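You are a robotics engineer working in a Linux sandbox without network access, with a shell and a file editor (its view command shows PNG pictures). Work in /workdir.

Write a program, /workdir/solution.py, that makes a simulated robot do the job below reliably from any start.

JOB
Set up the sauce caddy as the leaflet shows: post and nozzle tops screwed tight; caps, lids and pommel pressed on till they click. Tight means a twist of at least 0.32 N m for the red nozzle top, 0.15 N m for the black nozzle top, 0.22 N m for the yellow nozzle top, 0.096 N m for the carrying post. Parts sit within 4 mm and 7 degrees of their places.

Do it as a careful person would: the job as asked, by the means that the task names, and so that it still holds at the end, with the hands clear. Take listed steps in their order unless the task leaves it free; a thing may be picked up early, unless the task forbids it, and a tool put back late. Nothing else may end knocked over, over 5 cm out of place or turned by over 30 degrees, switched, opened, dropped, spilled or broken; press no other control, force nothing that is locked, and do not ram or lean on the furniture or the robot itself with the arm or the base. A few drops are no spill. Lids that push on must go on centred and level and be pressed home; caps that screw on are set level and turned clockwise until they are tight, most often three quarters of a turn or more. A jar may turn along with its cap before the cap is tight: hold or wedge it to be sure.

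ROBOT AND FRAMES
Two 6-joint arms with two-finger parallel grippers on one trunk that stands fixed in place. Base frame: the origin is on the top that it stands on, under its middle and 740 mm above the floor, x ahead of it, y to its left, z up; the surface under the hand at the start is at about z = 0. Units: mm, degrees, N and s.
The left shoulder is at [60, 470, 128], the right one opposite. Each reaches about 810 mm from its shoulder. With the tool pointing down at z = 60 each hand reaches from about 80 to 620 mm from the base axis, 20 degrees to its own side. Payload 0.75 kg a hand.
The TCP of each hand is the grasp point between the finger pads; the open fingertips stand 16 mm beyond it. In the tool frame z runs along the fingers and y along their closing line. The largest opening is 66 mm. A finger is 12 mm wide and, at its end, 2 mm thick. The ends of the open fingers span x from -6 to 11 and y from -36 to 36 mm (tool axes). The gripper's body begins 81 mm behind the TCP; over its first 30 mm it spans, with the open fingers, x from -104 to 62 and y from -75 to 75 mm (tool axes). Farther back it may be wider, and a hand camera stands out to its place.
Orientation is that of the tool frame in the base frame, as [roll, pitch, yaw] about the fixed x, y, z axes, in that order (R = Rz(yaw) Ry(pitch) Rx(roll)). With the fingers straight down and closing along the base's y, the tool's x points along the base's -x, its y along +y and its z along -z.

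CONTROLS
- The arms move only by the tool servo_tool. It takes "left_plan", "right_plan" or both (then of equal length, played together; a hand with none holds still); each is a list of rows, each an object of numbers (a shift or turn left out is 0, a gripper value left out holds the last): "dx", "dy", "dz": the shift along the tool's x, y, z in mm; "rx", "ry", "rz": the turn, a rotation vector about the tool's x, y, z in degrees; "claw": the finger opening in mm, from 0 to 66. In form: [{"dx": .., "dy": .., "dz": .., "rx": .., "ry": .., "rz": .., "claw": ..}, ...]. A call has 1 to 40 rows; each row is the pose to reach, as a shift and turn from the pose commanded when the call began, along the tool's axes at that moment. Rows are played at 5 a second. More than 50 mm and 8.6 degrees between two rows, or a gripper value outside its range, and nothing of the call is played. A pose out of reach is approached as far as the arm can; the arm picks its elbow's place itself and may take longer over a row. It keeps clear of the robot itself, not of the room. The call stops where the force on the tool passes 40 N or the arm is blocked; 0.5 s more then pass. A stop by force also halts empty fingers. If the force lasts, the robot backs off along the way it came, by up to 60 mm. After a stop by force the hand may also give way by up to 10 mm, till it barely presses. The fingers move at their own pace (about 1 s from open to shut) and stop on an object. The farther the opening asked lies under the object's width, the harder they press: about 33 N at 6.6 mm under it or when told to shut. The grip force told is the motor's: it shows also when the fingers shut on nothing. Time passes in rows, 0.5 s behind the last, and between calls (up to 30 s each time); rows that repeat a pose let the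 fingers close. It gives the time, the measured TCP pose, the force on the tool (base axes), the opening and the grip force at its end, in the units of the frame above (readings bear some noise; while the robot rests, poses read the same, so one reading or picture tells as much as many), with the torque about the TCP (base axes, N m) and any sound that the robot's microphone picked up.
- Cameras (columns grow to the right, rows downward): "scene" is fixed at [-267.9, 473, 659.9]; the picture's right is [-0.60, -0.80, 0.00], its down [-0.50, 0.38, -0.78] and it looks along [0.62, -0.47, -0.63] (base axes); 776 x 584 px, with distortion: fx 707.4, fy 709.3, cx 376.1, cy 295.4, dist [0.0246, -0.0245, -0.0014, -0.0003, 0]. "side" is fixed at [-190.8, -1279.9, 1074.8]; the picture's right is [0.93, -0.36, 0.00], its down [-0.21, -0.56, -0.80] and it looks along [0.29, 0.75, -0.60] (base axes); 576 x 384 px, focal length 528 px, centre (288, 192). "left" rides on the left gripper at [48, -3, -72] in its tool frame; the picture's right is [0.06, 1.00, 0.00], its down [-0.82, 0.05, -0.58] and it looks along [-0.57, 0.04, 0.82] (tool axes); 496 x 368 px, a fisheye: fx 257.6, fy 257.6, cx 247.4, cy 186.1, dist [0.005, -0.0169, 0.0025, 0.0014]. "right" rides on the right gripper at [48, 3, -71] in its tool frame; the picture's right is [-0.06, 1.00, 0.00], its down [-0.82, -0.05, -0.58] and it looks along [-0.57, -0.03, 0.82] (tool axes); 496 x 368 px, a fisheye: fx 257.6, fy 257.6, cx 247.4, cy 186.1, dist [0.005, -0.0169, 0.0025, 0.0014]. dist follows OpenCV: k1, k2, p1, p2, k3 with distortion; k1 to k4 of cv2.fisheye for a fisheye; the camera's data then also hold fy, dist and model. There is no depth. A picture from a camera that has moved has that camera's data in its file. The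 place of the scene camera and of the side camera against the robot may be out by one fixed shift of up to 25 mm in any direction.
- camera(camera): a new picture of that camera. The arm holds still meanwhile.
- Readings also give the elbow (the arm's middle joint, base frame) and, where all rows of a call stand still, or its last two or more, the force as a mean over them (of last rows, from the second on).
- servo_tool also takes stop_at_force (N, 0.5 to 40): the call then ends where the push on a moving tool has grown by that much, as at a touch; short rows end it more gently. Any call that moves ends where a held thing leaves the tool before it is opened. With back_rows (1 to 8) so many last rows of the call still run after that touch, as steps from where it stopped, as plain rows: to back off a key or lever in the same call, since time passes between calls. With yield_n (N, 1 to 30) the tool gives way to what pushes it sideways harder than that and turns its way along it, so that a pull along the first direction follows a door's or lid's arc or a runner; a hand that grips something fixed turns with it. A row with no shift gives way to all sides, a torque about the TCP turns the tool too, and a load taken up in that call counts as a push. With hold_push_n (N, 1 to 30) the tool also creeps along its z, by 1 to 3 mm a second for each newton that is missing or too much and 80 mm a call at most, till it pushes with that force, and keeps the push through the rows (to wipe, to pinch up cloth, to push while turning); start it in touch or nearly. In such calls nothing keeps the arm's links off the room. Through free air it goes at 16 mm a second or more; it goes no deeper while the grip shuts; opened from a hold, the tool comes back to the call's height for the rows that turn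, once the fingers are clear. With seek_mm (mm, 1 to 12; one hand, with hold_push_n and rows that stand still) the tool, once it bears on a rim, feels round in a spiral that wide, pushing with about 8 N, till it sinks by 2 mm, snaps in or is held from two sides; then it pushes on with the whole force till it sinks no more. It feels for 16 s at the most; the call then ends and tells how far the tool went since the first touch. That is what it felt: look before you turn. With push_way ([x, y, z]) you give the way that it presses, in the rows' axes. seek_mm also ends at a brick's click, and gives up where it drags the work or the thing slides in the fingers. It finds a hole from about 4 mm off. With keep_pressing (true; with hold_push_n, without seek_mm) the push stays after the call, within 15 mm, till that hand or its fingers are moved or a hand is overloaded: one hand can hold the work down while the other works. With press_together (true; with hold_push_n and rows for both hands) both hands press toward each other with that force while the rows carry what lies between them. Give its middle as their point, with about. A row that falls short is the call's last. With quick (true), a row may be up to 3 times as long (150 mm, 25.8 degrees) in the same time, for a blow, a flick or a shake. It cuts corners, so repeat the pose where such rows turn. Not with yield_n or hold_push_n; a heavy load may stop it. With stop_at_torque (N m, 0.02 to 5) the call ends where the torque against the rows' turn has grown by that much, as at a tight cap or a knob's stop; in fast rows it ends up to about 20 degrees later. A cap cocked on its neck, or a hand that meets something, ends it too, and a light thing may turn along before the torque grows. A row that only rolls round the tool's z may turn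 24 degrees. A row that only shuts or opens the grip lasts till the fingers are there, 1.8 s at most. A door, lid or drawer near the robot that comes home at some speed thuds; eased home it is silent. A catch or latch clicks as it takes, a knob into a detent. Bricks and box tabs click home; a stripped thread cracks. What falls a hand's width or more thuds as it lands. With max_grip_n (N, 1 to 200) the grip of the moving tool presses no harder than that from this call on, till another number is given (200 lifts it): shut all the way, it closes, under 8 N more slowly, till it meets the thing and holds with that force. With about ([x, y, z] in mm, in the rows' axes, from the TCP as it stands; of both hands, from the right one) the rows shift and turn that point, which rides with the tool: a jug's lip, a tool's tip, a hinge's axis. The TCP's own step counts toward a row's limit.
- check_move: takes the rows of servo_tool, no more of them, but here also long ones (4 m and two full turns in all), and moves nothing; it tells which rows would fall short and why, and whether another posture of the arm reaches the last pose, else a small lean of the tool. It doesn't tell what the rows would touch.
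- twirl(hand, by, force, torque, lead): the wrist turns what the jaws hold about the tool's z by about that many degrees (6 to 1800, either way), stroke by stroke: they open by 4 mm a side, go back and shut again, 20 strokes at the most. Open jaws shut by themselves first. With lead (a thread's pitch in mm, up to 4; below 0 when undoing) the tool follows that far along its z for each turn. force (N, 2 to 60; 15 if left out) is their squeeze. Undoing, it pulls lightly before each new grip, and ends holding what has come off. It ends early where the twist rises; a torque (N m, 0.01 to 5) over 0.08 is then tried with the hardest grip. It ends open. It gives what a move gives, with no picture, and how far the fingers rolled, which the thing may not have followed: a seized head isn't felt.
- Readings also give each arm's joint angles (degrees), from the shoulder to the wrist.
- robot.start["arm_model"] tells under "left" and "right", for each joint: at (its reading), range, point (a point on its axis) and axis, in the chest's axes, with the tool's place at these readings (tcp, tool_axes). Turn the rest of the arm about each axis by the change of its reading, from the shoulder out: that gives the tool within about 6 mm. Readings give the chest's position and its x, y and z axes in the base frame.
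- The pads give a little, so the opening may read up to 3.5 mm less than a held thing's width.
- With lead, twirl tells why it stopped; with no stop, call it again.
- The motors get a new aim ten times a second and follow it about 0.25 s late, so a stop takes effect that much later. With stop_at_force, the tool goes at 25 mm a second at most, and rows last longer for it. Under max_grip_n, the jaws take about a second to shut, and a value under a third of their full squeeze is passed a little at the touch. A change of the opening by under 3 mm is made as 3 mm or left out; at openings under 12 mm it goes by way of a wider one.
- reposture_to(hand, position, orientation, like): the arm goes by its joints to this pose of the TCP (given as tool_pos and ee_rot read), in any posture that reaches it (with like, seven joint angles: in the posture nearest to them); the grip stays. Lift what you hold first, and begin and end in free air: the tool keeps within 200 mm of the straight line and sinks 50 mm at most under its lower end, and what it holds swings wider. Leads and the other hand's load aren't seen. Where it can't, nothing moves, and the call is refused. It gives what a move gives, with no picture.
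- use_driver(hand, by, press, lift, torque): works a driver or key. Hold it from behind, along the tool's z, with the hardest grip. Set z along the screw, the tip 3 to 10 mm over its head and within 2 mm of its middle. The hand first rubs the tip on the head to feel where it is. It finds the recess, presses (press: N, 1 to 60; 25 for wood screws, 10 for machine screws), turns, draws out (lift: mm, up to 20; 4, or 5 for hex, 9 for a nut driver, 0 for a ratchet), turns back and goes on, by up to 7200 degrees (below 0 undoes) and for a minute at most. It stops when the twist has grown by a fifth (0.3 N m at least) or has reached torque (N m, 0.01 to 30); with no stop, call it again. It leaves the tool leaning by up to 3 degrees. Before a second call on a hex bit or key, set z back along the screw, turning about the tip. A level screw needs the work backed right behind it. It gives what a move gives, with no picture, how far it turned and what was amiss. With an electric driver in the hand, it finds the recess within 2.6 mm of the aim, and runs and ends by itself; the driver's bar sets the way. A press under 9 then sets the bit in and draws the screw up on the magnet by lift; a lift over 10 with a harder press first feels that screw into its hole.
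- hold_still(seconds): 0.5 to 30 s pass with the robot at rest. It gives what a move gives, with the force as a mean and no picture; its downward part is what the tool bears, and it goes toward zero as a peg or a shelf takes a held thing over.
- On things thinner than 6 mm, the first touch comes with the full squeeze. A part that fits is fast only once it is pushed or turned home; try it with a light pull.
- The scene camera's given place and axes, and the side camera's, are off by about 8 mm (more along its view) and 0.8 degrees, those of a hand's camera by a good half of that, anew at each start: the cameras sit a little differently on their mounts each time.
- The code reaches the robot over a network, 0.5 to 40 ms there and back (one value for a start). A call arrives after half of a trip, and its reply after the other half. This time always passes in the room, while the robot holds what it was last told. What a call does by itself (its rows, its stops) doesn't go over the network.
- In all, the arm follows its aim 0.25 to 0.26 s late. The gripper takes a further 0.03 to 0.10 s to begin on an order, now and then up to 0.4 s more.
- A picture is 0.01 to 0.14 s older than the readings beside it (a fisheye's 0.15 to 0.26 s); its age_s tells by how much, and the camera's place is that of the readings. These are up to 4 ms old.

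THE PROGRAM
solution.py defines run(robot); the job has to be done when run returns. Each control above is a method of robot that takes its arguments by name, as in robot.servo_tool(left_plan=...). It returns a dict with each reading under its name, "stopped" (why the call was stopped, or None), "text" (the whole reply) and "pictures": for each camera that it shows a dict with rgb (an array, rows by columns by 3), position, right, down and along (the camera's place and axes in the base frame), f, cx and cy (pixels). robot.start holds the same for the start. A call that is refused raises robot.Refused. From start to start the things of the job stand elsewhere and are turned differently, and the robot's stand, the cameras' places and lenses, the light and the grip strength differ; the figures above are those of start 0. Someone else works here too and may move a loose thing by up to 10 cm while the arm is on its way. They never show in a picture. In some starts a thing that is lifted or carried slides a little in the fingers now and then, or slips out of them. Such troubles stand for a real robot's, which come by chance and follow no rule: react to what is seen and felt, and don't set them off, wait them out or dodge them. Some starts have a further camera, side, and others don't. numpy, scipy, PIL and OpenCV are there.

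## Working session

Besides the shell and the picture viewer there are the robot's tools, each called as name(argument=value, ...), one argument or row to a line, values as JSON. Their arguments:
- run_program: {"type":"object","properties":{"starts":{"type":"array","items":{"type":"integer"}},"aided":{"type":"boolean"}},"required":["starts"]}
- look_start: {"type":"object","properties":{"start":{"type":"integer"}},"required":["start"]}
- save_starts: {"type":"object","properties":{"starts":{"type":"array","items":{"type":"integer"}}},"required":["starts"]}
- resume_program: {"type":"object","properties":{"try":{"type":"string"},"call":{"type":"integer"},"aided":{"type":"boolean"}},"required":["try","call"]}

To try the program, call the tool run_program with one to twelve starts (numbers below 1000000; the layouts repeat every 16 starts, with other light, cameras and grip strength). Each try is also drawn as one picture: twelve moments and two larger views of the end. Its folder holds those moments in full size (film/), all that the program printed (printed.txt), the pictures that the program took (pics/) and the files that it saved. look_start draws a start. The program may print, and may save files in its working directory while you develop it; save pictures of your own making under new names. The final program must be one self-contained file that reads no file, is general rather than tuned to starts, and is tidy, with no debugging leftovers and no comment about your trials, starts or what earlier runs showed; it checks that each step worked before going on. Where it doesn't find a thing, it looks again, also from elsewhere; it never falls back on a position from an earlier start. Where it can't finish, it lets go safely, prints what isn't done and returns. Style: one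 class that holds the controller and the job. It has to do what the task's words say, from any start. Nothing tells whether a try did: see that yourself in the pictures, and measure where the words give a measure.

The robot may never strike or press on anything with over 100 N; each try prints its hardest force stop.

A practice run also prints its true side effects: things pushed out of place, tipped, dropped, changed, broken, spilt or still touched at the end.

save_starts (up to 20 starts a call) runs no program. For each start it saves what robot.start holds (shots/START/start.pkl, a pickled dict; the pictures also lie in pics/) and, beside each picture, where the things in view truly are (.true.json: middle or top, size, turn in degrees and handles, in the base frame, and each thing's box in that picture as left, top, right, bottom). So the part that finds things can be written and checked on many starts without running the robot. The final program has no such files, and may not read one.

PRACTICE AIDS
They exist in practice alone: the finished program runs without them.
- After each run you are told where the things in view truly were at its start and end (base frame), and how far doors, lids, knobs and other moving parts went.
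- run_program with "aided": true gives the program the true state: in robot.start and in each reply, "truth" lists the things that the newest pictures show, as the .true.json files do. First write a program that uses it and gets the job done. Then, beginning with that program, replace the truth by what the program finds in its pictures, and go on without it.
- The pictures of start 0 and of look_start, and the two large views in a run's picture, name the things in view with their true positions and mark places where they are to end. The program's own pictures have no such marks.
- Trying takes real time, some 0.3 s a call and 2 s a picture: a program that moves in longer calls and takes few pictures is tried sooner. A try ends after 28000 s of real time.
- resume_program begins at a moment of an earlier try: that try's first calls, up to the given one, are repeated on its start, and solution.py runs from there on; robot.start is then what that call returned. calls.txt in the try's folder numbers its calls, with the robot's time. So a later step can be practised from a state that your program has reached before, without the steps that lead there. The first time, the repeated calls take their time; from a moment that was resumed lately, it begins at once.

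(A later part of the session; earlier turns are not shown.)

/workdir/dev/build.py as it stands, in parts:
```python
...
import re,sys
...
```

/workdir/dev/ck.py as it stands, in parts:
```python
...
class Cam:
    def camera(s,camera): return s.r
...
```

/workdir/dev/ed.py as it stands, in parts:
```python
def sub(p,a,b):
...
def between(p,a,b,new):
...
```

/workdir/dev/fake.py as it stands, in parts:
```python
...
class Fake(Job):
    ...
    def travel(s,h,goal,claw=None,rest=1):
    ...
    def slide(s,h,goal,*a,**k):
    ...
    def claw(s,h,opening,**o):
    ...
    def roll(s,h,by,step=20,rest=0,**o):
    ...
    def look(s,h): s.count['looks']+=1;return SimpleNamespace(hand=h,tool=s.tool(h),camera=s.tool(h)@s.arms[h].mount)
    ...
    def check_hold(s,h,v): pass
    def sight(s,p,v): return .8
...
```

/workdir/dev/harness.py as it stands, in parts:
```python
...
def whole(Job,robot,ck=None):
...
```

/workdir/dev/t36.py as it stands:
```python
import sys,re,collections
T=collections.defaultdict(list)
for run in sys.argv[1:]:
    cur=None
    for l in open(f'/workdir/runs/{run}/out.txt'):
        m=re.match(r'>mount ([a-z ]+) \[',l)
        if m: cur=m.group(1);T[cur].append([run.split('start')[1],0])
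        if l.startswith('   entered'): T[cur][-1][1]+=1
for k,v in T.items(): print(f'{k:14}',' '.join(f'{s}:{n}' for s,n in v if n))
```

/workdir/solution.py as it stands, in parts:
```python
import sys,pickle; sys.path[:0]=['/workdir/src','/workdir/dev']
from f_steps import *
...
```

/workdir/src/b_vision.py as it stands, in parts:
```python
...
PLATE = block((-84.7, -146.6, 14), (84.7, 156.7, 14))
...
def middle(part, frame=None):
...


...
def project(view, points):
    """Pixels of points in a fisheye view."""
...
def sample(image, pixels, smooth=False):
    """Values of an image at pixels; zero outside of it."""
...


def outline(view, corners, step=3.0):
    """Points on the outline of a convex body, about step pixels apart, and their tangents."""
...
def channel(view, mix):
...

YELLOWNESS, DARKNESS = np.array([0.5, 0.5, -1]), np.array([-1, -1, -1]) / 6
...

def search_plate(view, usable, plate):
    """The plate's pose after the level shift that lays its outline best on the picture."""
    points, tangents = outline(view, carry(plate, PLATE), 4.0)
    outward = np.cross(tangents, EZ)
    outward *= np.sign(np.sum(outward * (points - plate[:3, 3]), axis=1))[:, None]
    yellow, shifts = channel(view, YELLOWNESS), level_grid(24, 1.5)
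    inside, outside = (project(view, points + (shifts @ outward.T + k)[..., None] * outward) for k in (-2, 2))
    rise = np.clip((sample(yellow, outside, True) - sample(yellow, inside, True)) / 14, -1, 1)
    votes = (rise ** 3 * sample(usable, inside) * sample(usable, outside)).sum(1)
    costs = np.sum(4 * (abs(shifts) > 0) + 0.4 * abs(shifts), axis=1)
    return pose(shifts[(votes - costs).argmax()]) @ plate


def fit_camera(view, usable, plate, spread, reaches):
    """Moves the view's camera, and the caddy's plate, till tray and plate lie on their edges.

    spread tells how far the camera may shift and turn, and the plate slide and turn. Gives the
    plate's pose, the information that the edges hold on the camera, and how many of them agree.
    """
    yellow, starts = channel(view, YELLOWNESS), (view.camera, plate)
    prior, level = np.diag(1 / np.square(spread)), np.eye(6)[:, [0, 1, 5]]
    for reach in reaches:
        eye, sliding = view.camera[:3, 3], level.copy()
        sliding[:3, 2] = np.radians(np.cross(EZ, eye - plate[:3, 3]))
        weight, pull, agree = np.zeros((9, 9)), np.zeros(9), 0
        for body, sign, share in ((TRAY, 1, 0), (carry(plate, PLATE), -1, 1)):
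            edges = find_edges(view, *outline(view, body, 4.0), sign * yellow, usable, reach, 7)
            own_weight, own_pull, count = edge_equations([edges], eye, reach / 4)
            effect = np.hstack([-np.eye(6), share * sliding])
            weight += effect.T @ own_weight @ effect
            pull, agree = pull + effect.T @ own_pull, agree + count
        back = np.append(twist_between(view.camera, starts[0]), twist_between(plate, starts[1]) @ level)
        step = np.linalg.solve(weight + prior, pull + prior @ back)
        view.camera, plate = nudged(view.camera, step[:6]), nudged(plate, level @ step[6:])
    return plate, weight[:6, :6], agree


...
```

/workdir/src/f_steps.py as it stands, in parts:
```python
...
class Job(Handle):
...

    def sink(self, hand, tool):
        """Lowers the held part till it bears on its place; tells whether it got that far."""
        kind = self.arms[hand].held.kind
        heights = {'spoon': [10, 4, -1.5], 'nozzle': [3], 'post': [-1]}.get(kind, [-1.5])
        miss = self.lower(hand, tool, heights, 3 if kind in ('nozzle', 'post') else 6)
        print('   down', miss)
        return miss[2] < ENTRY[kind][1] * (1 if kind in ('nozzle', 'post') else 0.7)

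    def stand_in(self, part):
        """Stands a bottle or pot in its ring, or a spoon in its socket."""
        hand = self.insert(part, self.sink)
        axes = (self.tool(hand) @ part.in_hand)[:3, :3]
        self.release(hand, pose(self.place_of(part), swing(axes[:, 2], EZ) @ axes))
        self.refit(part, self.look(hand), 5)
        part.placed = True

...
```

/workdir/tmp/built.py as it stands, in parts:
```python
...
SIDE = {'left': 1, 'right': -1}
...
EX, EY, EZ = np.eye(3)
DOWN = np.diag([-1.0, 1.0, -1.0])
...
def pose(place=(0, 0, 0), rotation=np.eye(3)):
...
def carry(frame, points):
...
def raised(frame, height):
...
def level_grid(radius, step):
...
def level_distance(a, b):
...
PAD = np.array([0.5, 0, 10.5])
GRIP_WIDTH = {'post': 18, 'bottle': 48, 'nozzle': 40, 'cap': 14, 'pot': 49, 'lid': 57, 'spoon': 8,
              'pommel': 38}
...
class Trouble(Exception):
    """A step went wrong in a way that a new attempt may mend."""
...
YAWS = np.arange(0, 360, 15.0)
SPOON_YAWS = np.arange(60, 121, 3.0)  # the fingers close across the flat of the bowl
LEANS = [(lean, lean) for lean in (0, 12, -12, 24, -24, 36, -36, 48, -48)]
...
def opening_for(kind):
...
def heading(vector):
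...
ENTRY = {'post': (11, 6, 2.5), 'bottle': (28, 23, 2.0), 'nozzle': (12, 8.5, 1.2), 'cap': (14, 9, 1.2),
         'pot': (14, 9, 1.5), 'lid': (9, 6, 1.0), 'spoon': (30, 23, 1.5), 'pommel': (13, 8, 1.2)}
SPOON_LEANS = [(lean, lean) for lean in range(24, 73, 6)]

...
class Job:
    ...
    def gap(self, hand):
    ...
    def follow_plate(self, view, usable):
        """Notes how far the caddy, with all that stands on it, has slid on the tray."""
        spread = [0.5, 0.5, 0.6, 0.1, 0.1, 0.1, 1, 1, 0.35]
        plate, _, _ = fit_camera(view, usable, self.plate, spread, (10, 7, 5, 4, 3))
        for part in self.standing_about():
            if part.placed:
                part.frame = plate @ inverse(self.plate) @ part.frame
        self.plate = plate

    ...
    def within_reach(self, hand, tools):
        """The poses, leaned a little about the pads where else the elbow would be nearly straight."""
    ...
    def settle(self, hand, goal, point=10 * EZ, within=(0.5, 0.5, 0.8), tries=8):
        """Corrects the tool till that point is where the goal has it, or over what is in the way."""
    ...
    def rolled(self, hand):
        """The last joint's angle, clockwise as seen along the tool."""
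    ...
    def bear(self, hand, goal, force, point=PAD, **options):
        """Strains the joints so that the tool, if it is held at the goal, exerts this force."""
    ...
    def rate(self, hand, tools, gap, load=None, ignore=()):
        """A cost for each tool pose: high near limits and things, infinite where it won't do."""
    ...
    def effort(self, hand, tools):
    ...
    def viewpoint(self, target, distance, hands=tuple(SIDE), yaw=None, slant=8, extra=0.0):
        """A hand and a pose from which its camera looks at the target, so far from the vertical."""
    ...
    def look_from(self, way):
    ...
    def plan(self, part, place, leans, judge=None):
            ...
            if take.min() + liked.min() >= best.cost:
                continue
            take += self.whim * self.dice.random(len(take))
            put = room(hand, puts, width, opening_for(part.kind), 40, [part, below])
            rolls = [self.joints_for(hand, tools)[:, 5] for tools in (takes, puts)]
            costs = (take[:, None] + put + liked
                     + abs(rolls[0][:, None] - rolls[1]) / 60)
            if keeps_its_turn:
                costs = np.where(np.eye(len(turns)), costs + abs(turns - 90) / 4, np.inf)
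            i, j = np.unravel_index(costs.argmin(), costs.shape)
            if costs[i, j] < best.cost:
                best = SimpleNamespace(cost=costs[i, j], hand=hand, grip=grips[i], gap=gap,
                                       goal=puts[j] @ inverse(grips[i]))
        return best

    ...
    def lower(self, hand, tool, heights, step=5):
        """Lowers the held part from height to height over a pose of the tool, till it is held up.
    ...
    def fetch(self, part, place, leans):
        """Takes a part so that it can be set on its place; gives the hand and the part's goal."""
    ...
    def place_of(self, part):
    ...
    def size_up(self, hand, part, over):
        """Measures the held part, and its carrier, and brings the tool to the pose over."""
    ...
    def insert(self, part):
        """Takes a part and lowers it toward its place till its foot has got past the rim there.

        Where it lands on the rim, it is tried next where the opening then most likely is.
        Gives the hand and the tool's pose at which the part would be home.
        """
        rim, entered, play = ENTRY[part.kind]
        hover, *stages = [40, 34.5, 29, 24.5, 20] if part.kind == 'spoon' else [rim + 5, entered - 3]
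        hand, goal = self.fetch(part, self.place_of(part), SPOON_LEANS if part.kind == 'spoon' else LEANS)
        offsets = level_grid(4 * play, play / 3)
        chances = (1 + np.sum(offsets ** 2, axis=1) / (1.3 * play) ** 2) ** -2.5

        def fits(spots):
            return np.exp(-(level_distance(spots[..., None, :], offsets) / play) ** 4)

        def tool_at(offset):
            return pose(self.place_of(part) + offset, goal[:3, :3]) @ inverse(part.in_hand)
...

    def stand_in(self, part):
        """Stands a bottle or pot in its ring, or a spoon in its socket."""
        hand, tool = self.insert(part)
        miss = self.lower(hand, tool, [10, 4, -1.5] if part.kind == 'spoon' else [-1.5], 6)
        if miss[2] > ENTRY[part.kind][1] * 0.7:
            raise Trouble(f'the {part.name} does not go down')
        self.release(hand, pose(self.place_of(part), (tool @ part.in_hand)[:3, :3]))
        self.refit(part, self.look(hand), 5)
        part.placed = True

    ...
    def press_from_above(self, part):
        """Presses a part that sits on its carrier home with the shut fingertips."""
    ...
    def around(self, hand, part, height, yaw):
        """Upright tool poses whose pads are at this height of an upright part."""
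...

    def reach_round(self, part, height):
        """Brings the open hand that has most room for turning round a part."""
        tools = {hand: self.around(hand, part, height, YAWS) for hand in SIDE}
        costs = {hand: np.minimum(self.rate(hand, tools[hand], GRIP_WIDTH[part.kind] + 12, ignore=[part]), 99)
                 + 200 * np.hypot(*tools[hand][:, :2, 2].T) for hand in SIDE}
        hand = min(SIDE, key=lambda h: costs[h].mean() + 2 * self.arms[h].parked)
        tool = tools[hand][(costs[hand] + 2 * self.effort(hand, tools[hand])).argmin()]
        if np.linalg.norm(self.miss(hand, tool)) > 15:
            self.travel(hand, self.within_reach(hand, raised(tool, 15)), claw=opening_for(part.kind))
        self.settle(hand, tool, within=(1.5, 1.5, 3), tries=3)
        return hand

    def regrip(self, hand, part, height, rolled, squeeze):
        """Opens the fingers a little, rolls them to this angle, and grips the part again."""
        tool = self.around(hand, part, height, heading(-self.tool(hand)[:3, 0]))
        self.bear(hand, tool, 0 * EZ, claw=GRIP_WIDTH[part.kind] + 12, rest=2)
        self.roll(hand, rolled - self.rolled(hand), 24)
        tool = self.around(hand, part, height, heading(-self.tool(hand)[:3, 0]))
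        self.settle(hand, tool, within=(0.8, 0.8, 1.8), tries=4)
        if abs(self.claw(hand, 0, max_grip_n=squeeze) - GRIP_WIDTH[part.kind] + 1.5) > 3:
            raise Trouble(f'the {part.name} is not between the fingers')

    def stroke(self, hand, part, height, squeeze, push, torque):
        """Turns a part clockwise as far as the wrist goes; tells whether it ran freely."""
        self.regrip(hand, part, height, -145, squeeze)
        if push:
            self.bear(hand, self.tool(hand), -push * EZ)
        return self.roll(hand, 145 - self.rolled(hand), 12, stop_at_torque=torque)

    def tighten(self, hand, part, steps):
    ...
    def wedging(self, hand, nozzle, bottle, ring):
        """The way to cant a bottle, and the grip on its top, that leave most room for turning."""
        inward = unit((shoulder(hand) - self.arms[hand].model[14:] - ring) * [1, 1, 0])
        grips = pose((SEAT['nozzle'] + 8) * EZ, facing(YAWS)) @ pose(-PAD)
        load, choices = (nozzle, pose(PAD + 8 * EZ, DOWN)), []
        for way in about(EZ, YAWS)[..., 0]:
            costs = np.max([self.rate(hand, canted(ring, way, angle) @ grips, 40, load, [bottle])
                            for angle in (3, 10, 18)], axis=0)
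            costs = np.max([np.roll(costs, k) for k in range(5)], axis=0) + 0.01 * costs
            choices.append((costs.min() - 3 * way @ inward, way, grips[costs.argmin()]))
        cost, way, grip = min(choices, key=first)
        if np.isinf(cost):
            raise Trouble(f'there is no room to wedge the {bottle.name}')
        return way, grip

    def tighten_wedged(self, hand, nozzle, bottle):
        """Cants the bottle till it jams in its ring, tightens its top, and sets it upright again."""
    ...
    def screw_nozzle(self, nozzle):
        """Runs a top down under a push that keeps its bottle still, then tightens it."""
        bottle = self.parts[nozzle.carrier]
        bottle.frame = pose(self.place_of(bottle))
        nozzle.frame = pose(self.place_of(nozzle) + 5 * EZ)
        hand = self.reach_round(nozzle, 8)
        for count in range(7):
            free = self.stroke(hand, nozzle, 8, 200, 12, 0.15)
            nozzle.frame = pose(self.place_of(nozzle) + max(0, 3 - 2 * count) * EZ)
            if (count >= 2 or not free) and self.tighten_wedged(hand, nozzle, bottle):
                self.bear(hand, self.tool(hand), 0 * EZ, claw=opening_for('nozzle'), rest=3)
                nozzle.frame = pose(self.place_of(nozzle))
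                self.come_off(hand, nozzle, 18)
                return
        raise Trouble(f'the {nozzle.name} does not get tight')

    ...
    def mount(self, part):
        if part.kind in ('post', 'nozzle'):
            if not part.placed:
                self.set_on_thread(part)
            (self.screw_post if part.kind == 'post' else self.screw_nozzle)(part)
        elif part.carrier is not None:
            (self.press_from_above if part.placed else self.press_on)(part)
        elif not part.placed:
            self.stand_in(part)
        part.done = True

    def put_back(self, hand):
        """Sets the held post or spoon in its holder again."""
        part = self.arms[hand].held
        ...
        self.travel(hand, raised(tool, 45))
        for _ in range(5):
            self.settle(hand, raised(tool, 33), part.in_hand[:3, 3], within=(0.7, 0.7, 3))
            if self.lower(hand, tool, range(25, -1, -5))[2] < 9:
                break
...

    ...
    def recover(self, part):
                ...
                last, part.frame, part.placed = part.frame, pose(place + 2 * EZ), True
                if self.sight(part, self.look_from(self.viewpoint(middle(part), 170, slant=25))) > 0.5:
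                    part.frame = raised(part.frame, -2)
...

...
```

```bash
cd /workdir/dev; cat > /workdir/tmp/e1.py <<'EOF'
import sys;sys.path[:0]=['/workdir/dev']
from ed import *
between(V,'def search_plate(','def fit_camera(','''def search_plate(view, usable, plate):
    """The plate's pose after the level shift that lays its outline best on the picture.

    Only edges that the camera stands over count; gives None where it shows too little of them.
    """
    points, tangents = outline(view, carry(plate, PLATE), 4.0)
    outward, rays = np.cross(tangents, EZ), view.camera[:3, 3] - points
    outward *= np.sign(np.sum(outward * (points - plate[:3, 3]), axis=1))[:, None]
    plain = np.maximum(np.sum(rays * outward, axis=1) / 0.2, np.hypot(*rays[:, :2].T) / 1.3) < rays[:, 2]
    if not plain.any():
        return None
    points, outward = points[plain], outward[plain]
    yellow, shifts = channel(view, YELLOWNESS), level_grid(24, 1.5)
    inside, outside = (project(view, points + (shifts @ outward.T + k)[..., None] * outward) for k in (-2, 2))
    rise = np.clip((sample(yellow, outside, True) - sample(yellow, inside, True)) / 14, -1, 1)
    votes = (rise ** 3 * sample(usable, inside) * sample(usable, outside)).sum(1)
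    best = (votes - np.sum(4 * (abs(shifts) > 0) + 0.4 * abs(shifts), axis=1)).argmax()
    return pose(shifts[best]) @ plate if votes[best] >= 8 else None


''')
sub(S,'''        spread = [0.5, 0.5, 0.6, 0.1, 0.1, 0.1, 1, 1, 0.35]
        plate, _, _ = fit_camera(view, usable, search_plate(view, usable, self.plate), spread, (7, 5, 4, 3))
''','''        plate = search_plate(view, usable, self.plate)
        if plate is None:
            return
        plate, _, _ = fit_camera(view, usable, plate, [0.5, 0.5, 0.6, 0.1, 0.1, 0.1, 1, 1, 0.35], (7, 5, 4, 3))
''')
# spoon yaw
sub(H,'SPOON_YAWS = np.arange(60, 121, 3.0)','SPOON_YAWS = np.arange(72, 109, 2.0)')
sub(H,'''                costs = np.where(np.eye(len(turns)), costs + abs(turns - 90) / 4, np.inf)
''','''                costs += abs(turns[:, None] - 90) / 3 + (turns - (turns[:, None] + 90) / 2) ** 2
''')
# insert
between(J,"        hover, *stages = [40,","        hand, goal = self.fetch(","""        hover, *stages = STAGES.get(part.kind, (rim + 5, entered - 3))
""")
sub(J,"SPOON_LEANS = [","STAGES = {'spoon': (40, 34.5, 29, 24.5, 20), 'post': (16, 8, 3)}  # long parts come down gently\nSPOON_LEANS = [")
between(J,"        for _ in range(5):\n            self.size_up","    def sink(",'''        for _ in range(12):
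            self.size_up(hand, part, tool_at((hover + 9) * EZ))
            offset = offsets[(fits(offsets) @ chances).argmax()]
            tool, foot = tool_at(offset), part.in_hand[:3, 3]
            self.settle(hand, raised(tool, hover), foot, within=(0.6, 0.6, 2.5), tries=6)
            spot = offset + self.miss(hand, tool, foot)
            miss = self.lower(hand, tool, stages)
            print('   entered', offset, spot, miss)
            if (miss[2] < entered or self.clicked) and go_home(hand, pose(miss * [1, 1, 0]) @ tool):
                return hand
            chances *= 1 - 0.8 * fits(spot)
            self.slide(hand, raised(tool, hover + 7), rest=1)
        raise Trouble(f'the {part.name} does not go in')

    def in_place(self, part, view, enough):
        """Whether the part shows on its place; one that has clicked on is where its carrier is."""
        return (self.sight(part, view) > enough
                or part.clicked and self.sight(self.parts[part.carrier], view) > enough)

    def come_off(self, hand, part, rise):
        """Draws the open fingers up off a part on the caddy, and checks that it stays there.

        They first dip a little, which frees a fingertip that has caught in the part's wall.
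        """
        tool = self.tool(hand)
        for dip in (6, 10):
            self.slide(hand, raised(tool, -dip), 4, free=False, rest=1)
            self.slide(hand, raised(tool, rise), rest=1)
            if self.in_place(part, self.look(hand), 0.38):
                return
        raise Trouble(f'the {part.name} does not sit in its place')

''')
between(J,"    def sink(","    def stand_in(",'''    def sink(self, hand, tool):
        """Lowers the held part till it bears on its place; tells whether it got there."""
        part = self.arms[hand].held
        threaded = part.kind in ('nozzle', 'post')
        heights = {'spoon': [10, 4, -1.5], 'nozzle': [3], 'post': [-1]}.get(part.kind, [-1.5])
        miss = self.lower(hand, tool, heights, 3 if threaded else 6)
        print('   down', miss)
        if part.kind == 'post':
            self.check_hold(hand, self.look(hand))
            print('   foot', (self.tool(hand) @ part.in_hand)[:3, 3] - self.place_of(part))
            if level_distance((self.tool(hand) @ part.in_hand)[:3, 3], self.place_of(part)) > 6:
                return False
        return miss[2] < ENTRY[part.kind][1] * (1 if threaded else 0.7)

''')
between(J,"    def reach_round(","    def stroke(",'''    def reach_round(self, part, height):
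        """Brings the open hand that has most room for turning to a part; gives that hand."""
        tools = {hand: self.around(hand, part, height, YAWS) for hand in SIDE}
        costs = {hand: np.minimum(self.rate(hand, tools[hand], GRIP_WIDTH[part.kind] + 12, ignore=[part]), 99)
                 + 200 * np.hypot(*tools[hand][:, :2, 2].T) for hand in SIDE}
        hand = min(SIDE, key=lambda h: costs[h].mean() + 2 * self.arms[h].parked)
        tool = tools[hand][(costs[hand] + 2 * self.effort(hand, tools[hand])).argmin()]
        if np.linalg.norm(self.miss(hand, tool)) > 15:
            self.travel(hand, self.within_reach(hand, raised(tool, 20)), claw=opening_for(part.kind))
        return hand

    def regrip(self, hand, part, height, rolled, squeeze):
        """Opens the fingers a little, rolls them to this angle, and grips the part again.

        Over a bottle they roll higher up, where their thick ends are clear of the post.
        """
        def centred(rise=0):
            return self.around(hand, part, height + rise, heading(-self.tool(hand)[:3, 0]))

        opening = GRIP_WIDTH[part.kind] + 12
        if self.gap(hand) < opening - 6:
            self.bear(hand, centred(), 0 * EZ, claw=opening, rest=2)
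        self.slide(hand, centred(20 * (part.kind == 'nozzle')), claw=opening)
        self.roll(hand, rolled - self.rolled(hand), 24)
        self.settle(hand, centred(), within=(0.8, 0.8, 1.8), tries=5)
        if abs(self.claw(hand, 0, max_grip_n=squeeze) - GRIP_WIDTH[part.kind] + 1.5) > 3:
            raise Trouble(f'the {part.name} is not between the fingers')

''')
sub(J,'''        load, choices = (nozzle, pose(PAD + 8 * EZ, DOWN)), []
''','''        load, choices = (nozzle, pose(PAD + 8 * EZ, DOWN)), []
        opened = np.minimum(self.rate(hand, pose(ring - 6 * EZ) @ grips, opening_for('nozzle'), load, [bottle]), 25)
''')
sub(J,"for angle in (3, 10, 18)], axis=0)","for angle in (3, 10, 18)] + [opened], axis=0)")
between(J,"            if (count >= 2 or not free) and","        raise Trouble(f'the {nozzle.name} does not get tight')",'''            if count >= 2 or not free:
                tight = self.tighten_wedged(hand, nozzle, bottle)
                self.bear(hand, self.tool(hand), 0 * EZ, claw=opening_for('nozzle'), rest=3)
                nozzle.frame = pose(self.place_of(nozzle))
                self.come_off(hand, nozzle, 18)
                if tight:
                    return
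''')
sub(J,'''        elif part.carrier is not None:
            (self.press_from_above if part.placed else self.press_on)(part)
        elif not part.placed:
            self.stand_in(part)
''','''        elif not part.placed:
            (self.stand_in if part.carrier is None else self.press_on)(part)
        elif part.carrier is not None and not part.clicked:
            self.press_from_above(part)
''')
sub(J,"if self.sight(part, self.look_from(self.viewpoint(middle(part), 170, slant=25))) > 0.5:","if self.in_place(part, self.look_from(self.viewpoint(middle(part), 170, slant=25)), 0.5):")
EOF
python /workdir/tmp/e1.py; cd /workdir
python dev/build.py; python dev/names.py tmp/built.py; sed -n '/^def skin/,/^def floor_at/p' src/b_vision.py; cd dev;  export OMP_NUM_THREADS=1 OPENBLAS_NUM_THREADS=1; time python fake.py "[5,1]" 2>&1 | tail -20
```

```text
2012 lines, longest 116
missing attrs set() | unused methods {'finish'} | unused globals set()
def skin(kind, step, stride):
    """Points all over a part."""
    return np.vstack([lathe(*np.linspace(a, b, 2 + int(b[1] - a[1]) // step))[::stride]
                      for piece in PROFILES[kind] for a, b in zip(piece, piece[1:])])


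def floor_at(points):
5 [ 327. -105.] left=[] takes=26 blind=0 T=669 cpu=61 ['r3/45', 'r7/94', 'r12/94', 'r13/98']
     TROUBLE mount pommel the pommel did not click [  0.   0. 192.]
1 [277. -55.] left=[] takes=28 blind=0 T=710 cpu=35 ['r3/45', 'r7/94', 'r12/94', 'r13/98']
     TROUBLE mount pommel the pommel did not click [  0.   0. 192.]
real	1m1.403s
user	1m33.262s
sys	0m2.130s
```

```bash
cd /workdir; cat > solution.py <<'EOF'
import sys; sys.path[:0]=['/workdir/src','/workdir/dev']
from f_steps import *
from harness import *
def run(robot):
    whole(Job,robot)
EOF
cp solution.py dev/wrapper.py; rm -rf tmp/src_042; cp -r src tmp/src_042
```

```text
(no output)
```

run_program(
  starts=[46,48],
  aided=true,
)

```text
start 46: the program ran to its end; ended at 1093 s after 743 calls; force stops 0; side effects: none; picture: runs/042_start46/film.png
truly, at the start (base frame, mm): red squeeze bottle middle [414.0, 217.0, 66.0], turned 127.0 degrees; black squeeze bottle middle [453.0, 428.0, 57.0], turned 37.0 degrees; yellow squeeze bottle middle [232.0, 272.0, 66.0], turned -94.0 degrees; green relish pot middle [437.0, -223.0, 31.0], turned 125.0 degrees; relish spoon middle [427.0, 110.0, 60.0], turned -90.0 degrees; orange relish pot middle [215.0, -291.0, 31.0], turned 82.0 degrees; relish spoon middle [427.0, 60.0, 60.0], turned -90.0 degrees; blue relish pot middle [351.0, -234.0, 31.0], turned -152.0 degrees; relish spoon middle [427.0, 10.0, 60.0], turned -90.0 degrees; red nozzle top middle [428.0, 338.0, 31.0], turned -129.0 degrees; red tip cap middle [193.0, 216.0, 16.0], turned 105.0 degrees; black nozzle top middle [60.0, 296.0, 22.0], turned -117.0 degrees; black tip cap middle [326.0, 443.0, 7.0], turned -121.0 degrees; yellow nozzle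 top middle [317.0, 268.0, 31.0], turned -90.0 degrees; yellow tip cap middle [341.0, 179.0, 16.0], turned 53.0 degrees; green pot lid middle [257.0, -453.0, 6.0], turned -77.0 degrees
truly, at the end (base frame, mm): red squeeze bottle middle [327.0, 113.0, 72.0], turned -61.0 degrees; black squeeze bottle middle [327.0, 33.0, 72.0], turned -124.0 degrees; yellow squeeze bottle middle [328.0, -46.0, 72.0], turned -152.0 degrees; green relish pot middle [225.0, 113.0, 37.0], turned 156.0 degrees; relish spoon middle [331.0, -122.0, 66.0], turned -93.0 degrees; orange relish pot middle [225.0, 35.0, 37.0], turned -173.0 degrees; relish spoon middle [276.0, -122.0, 66.0], turned -92.0 degrees; blue relish pot middle [225.0, -47.0, 37.0], turned -141.0 degrees; relish spoon middle [221.0, -123.0, 66.0], turned -92.0 degrees; red nozzle top middle [327.0, 113.0, 138.0], turned 29.0 degrees; red tip cap middle [327.0, 113.0, 156.0], turned 129.0 degrees; black nozzle top middle [327.0, 33.0, 138.0], turned 22.0 degrees; black tip cap middle [327.0, 33.0, 156.0], turned 167.0 degrees; yellow nozzle top middle [328.0, -46.0, 138.0], turned 6.0 degrees; yellow tip cap middle [328.0, -46.0, 156.0], turned 50.0 degrees; green pot lid middle [225.0, 113.0, 56.0], turned 57.0 degrees

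start 48: the program ran to its end; ended at 1036 s after 763 calls; force stops 0; side effects: none; picture: runs/042_start48/film.png
truly, at the start (base frame, mm): red squeeze bottle middle [328.0, 292.0, 66.0], turned -123.0 degrees; black squeeze bottle middle [392.0, 144.0, 66.0], turned 96.0 degrees; yellow squeeze bottle middle [133.0, 331.0, 57.0], turned -159.0 degrees; green relish pot middle [407.0, -275.0, 31.0], turned -90.0 degrees; relish spoon middle [427.0, 60.0, 60.0], turned -90.0 degrees; orange relish pot middle [212.0, -292.0, 31.0], turned -44.0 degrees; relish spoon middle [427.0, 10.0, 60.0], turned -90.0 degrees; blue relish pot middle [341.0, -260.0, 31.0], turned -5.0 degrees; relish spoon middle [427.0, -40.0, 60.0], turned -90.0 degrees; red nozzle top middle [407.0, 218.0, 31.0], turned -90.0 degrees; red tip cap middle [154.0, 141.0, 7.0], turned 59.0 degrees; black nozzle top middle [205.0, 224.0, 31.0], turned 33.0 degrees; black tip cap middle [398.0, 368.0, 7.0], turned -128.0 degrees; yellow nozzle top middle [317.0, 218.0, 31.0], turned -90.0 degrees; yellow tip cap middle [362.0, 375.0, 7.0], turned 38.0 degrees; green pot lid middle [219.0, -373.0, 15.0], turned -177.0 degrees
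truly, at the end (base frame, mm): red squeeze bottle middle [329.0, 65.0, 72.0], turned 29.0 degrees; black squeeze bottle middle [328.0, -14.0, 72.0], turned -118.0 degrees; yellow squeeze bottle middle [327.0, -94.0, 72.0], turned 149.0 degrees; green relish pot middle [229.0, 67.0, 37.0], turned -46.0 degrees; relish spoon middle [333.0, -170.0, 66.0], turned -90.0 degrees; orange relish pot middle [226.0, -12.0, 37.0], turned -15.0 degrees; relish spoon middle [277.0, -170.0, 66.0], turned -92.0 degrees; blue relish pot middle [228.0, -94.0, 37.0], turned 25.0 degrees; relish spoon middle [223.0, -169.0, 66.0], turned -91.0 degrees; red nozzle top middle [329.0, 65.0, 138.0], turned 81.0 degrees; red tip cap middle [329.0, 65.0, 156.0], turned -45.0 degrees; black nozzle top middle [328.0, -14.0, 138.0], turned 135.0 degrees; black tip cap middle [328.0, -14.0, 156.0], turned 102.0 degrees; yellow nozzle top middle [327.0, -94.0, 138.0], turned -165.0 degrees; yellow tip cap middle [327.0, -94.0, 156.0], turned 27.0 degrees; green pot lid middle [229.0, 67.0, 56.0], turned 138.0 degrees
```

```bash
cd /workdir; cat > dev/rep.sh <<'EOF'
#!/bin/bash
# short report per run
for r in "$@"; do echo "== $r"; grep -nE "^[a-z]+( [a-z]+)?: |LEFT OVER|Error|force on the tool|   foot" runs/$r/out.txt | cut -c1-190; done
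EOF
chmod +x dev/rep.sh; dev/rep.sh 042_start46 042_start48; python dev/t36.py 042_start46 042_start48 | cut -c1-200; grep -E "twists|cant" runs/042_start4*/out.txt | cut -c1-150; cat runs/042_start46/printed.txt | head; ls runs/042_start46 | head -50 | tr '\n' ' '
```

```text
== 042_start46
69:   foot [0.1 0.4 3.8]
183:yellow cap: the yellow cap is not where it was
376:LEFT OVER [] plate <[-0.6 -0.6  0. ] z[ 0.   0.  57.3]> 0.21
== 042_start48
77:   foot [-0.1 -0.4  1.4]
367:LEFT OVER [] plate <[0.6 2.2 0. ] z[ 0.   0.  57.3]> -0.18
post           46:2 48:1
yellow bottle  46:1 48:1
black bottle   46:1 48:1
red bottle     46:1 48:1
yellow nozzle  46:1 48:1
black nozzle   46:1 48:1
red nozzle     46:2 48:1
yellow cap     46:1 48:1
black cap      46:1 48:1
red cap        46:1 48:1
green pot      46:1 48:1
orange pot     46:1 48:1
blue pot       46:3 48:2
green lid      46:1 48:1
orange lid     46:1 48:1
blue lid       46:1 48:1
first spoon    46:1 48:1
second spoon   46:1 48:2
third spoon    46:1 48:3
pommel         46:2 48:1
runs/042_start46/out.txt:   twists [ 0. 15.  8. 18. 19. 25. 27.]
runs/042_start46/out.txt:   cant 12.5 [1.5 0.5 0.4] [-0.5 -0.9  0. ]
runs/042_start46/out.txt:   twists [ 0. 29. 38. 44. 45.]
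runs/042_start46/out.txt:   cant 12.5 [ 0.6 -0.6 -1.3] [-0.7  0.7  0. ]
runs/042_start46/out.txt:   twists [ 0.  5. 17. 10. 37. 75. 69.]
runs/042_start46/out.txt:   cant 12.5 [-1.  -0.3 -0.6] [-0.7  0.7  0. ]
runs/042_start46/out.txt:   twists [ 0.  2. 18. 28. 35. 47. 54. 62.]
runs/042_start48/out.txt:   twists [ 0. 16. 26. 25.]
runs/042_start48/out.txt:   cant 12.5 [ 1.2  0.7 -0.6] [-0.5 -0.9  0. ]
runs/042_start48/out.txt:   twists [ 0. 34. 41. 46.]
runs/042_start48/out.txt:   cant 12.5 [-3.4  5.4 -1.1] [ 0.5 -0.9  0. ]
runs/042_start48/out.txt:   twists [ 0.  6. 10. 11.  1. 13. 40. 39.]
runs/042_start48/out.txt:   cant 12.5 [ 1.3 -2.5 -1.1] [-0.5  0.9  0. ]
runs/042_start48/out.txt:   twists [ 0. -3. -5. 27. 21. 33. 42. 62. 67.]
calls.txt ck_black_bottle.pkl ck_black_cap.pkl ck_black_nozzle.pkl ck_blue_lid.pkl ck_blue_pot.pkl ck_end.pkl ck_first_spoon.pkl ck_green_lid.pkl ck_green_pot.pkl ck_orange_lid.pkl ck_orange_pot.pkl ck_pommel.pkl ck_post.pkl ck_red_bottle.pkl ck_red_cap.pkl ck_red_nozzle.pkl ck_second_spoon.pkl ck_survey.pkl ck_third_spoon.pkl ck_trouble425.pkl ck_yellow_bottle.pkl ck_yellow_cap.pkl ck_yellow_nozzle.pkl film film.png log.pkl out.txt pics printed.txt solution.py 
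```

View /workdir/runs/042_start46/film.png

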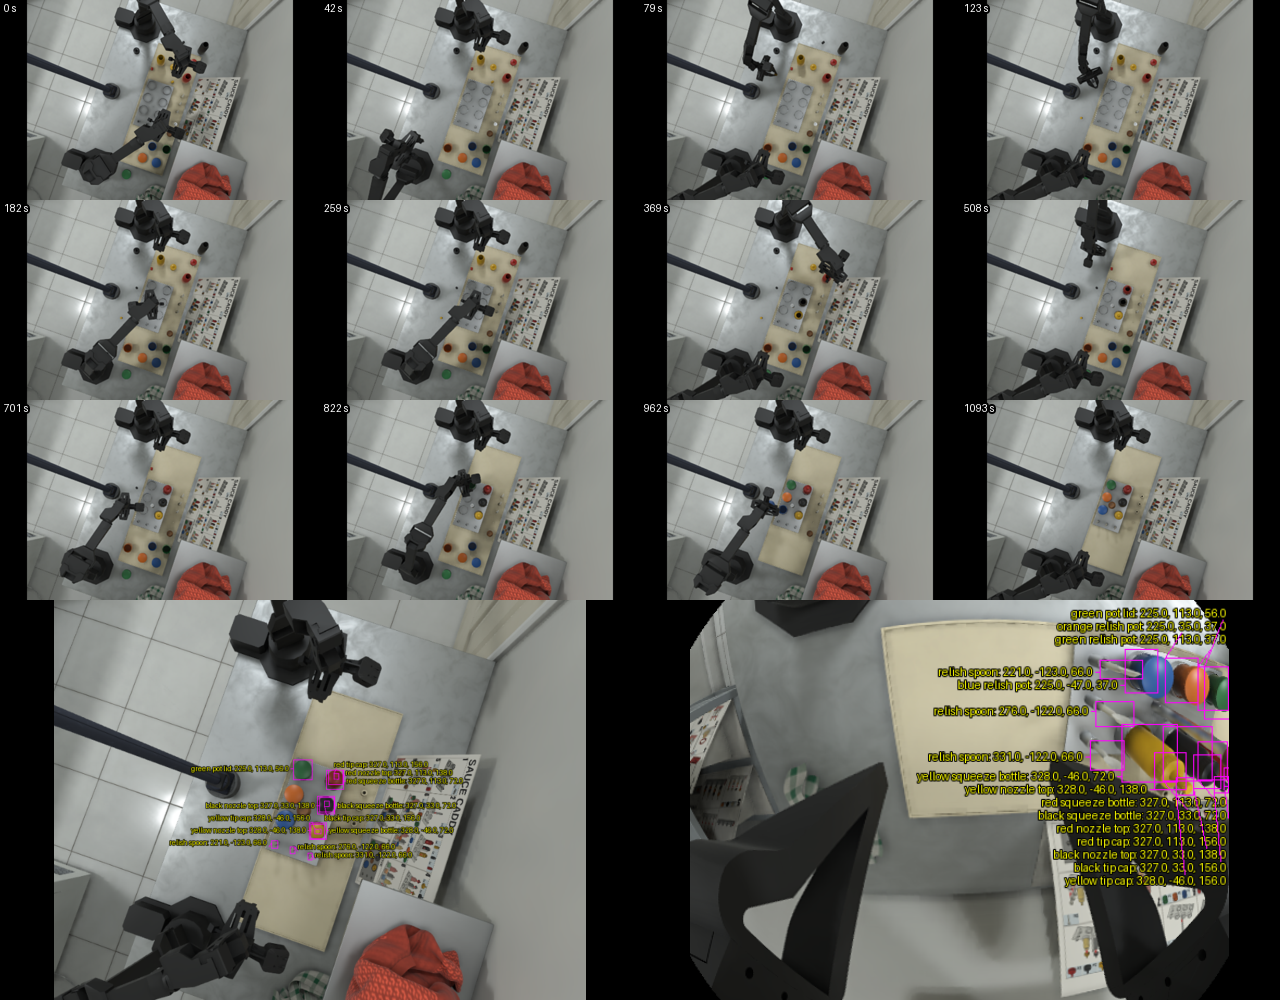

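```bash
cd /workdir
grep -l -i crack runs/0[34]*/out.txt | head
```

```text
(no output)
```

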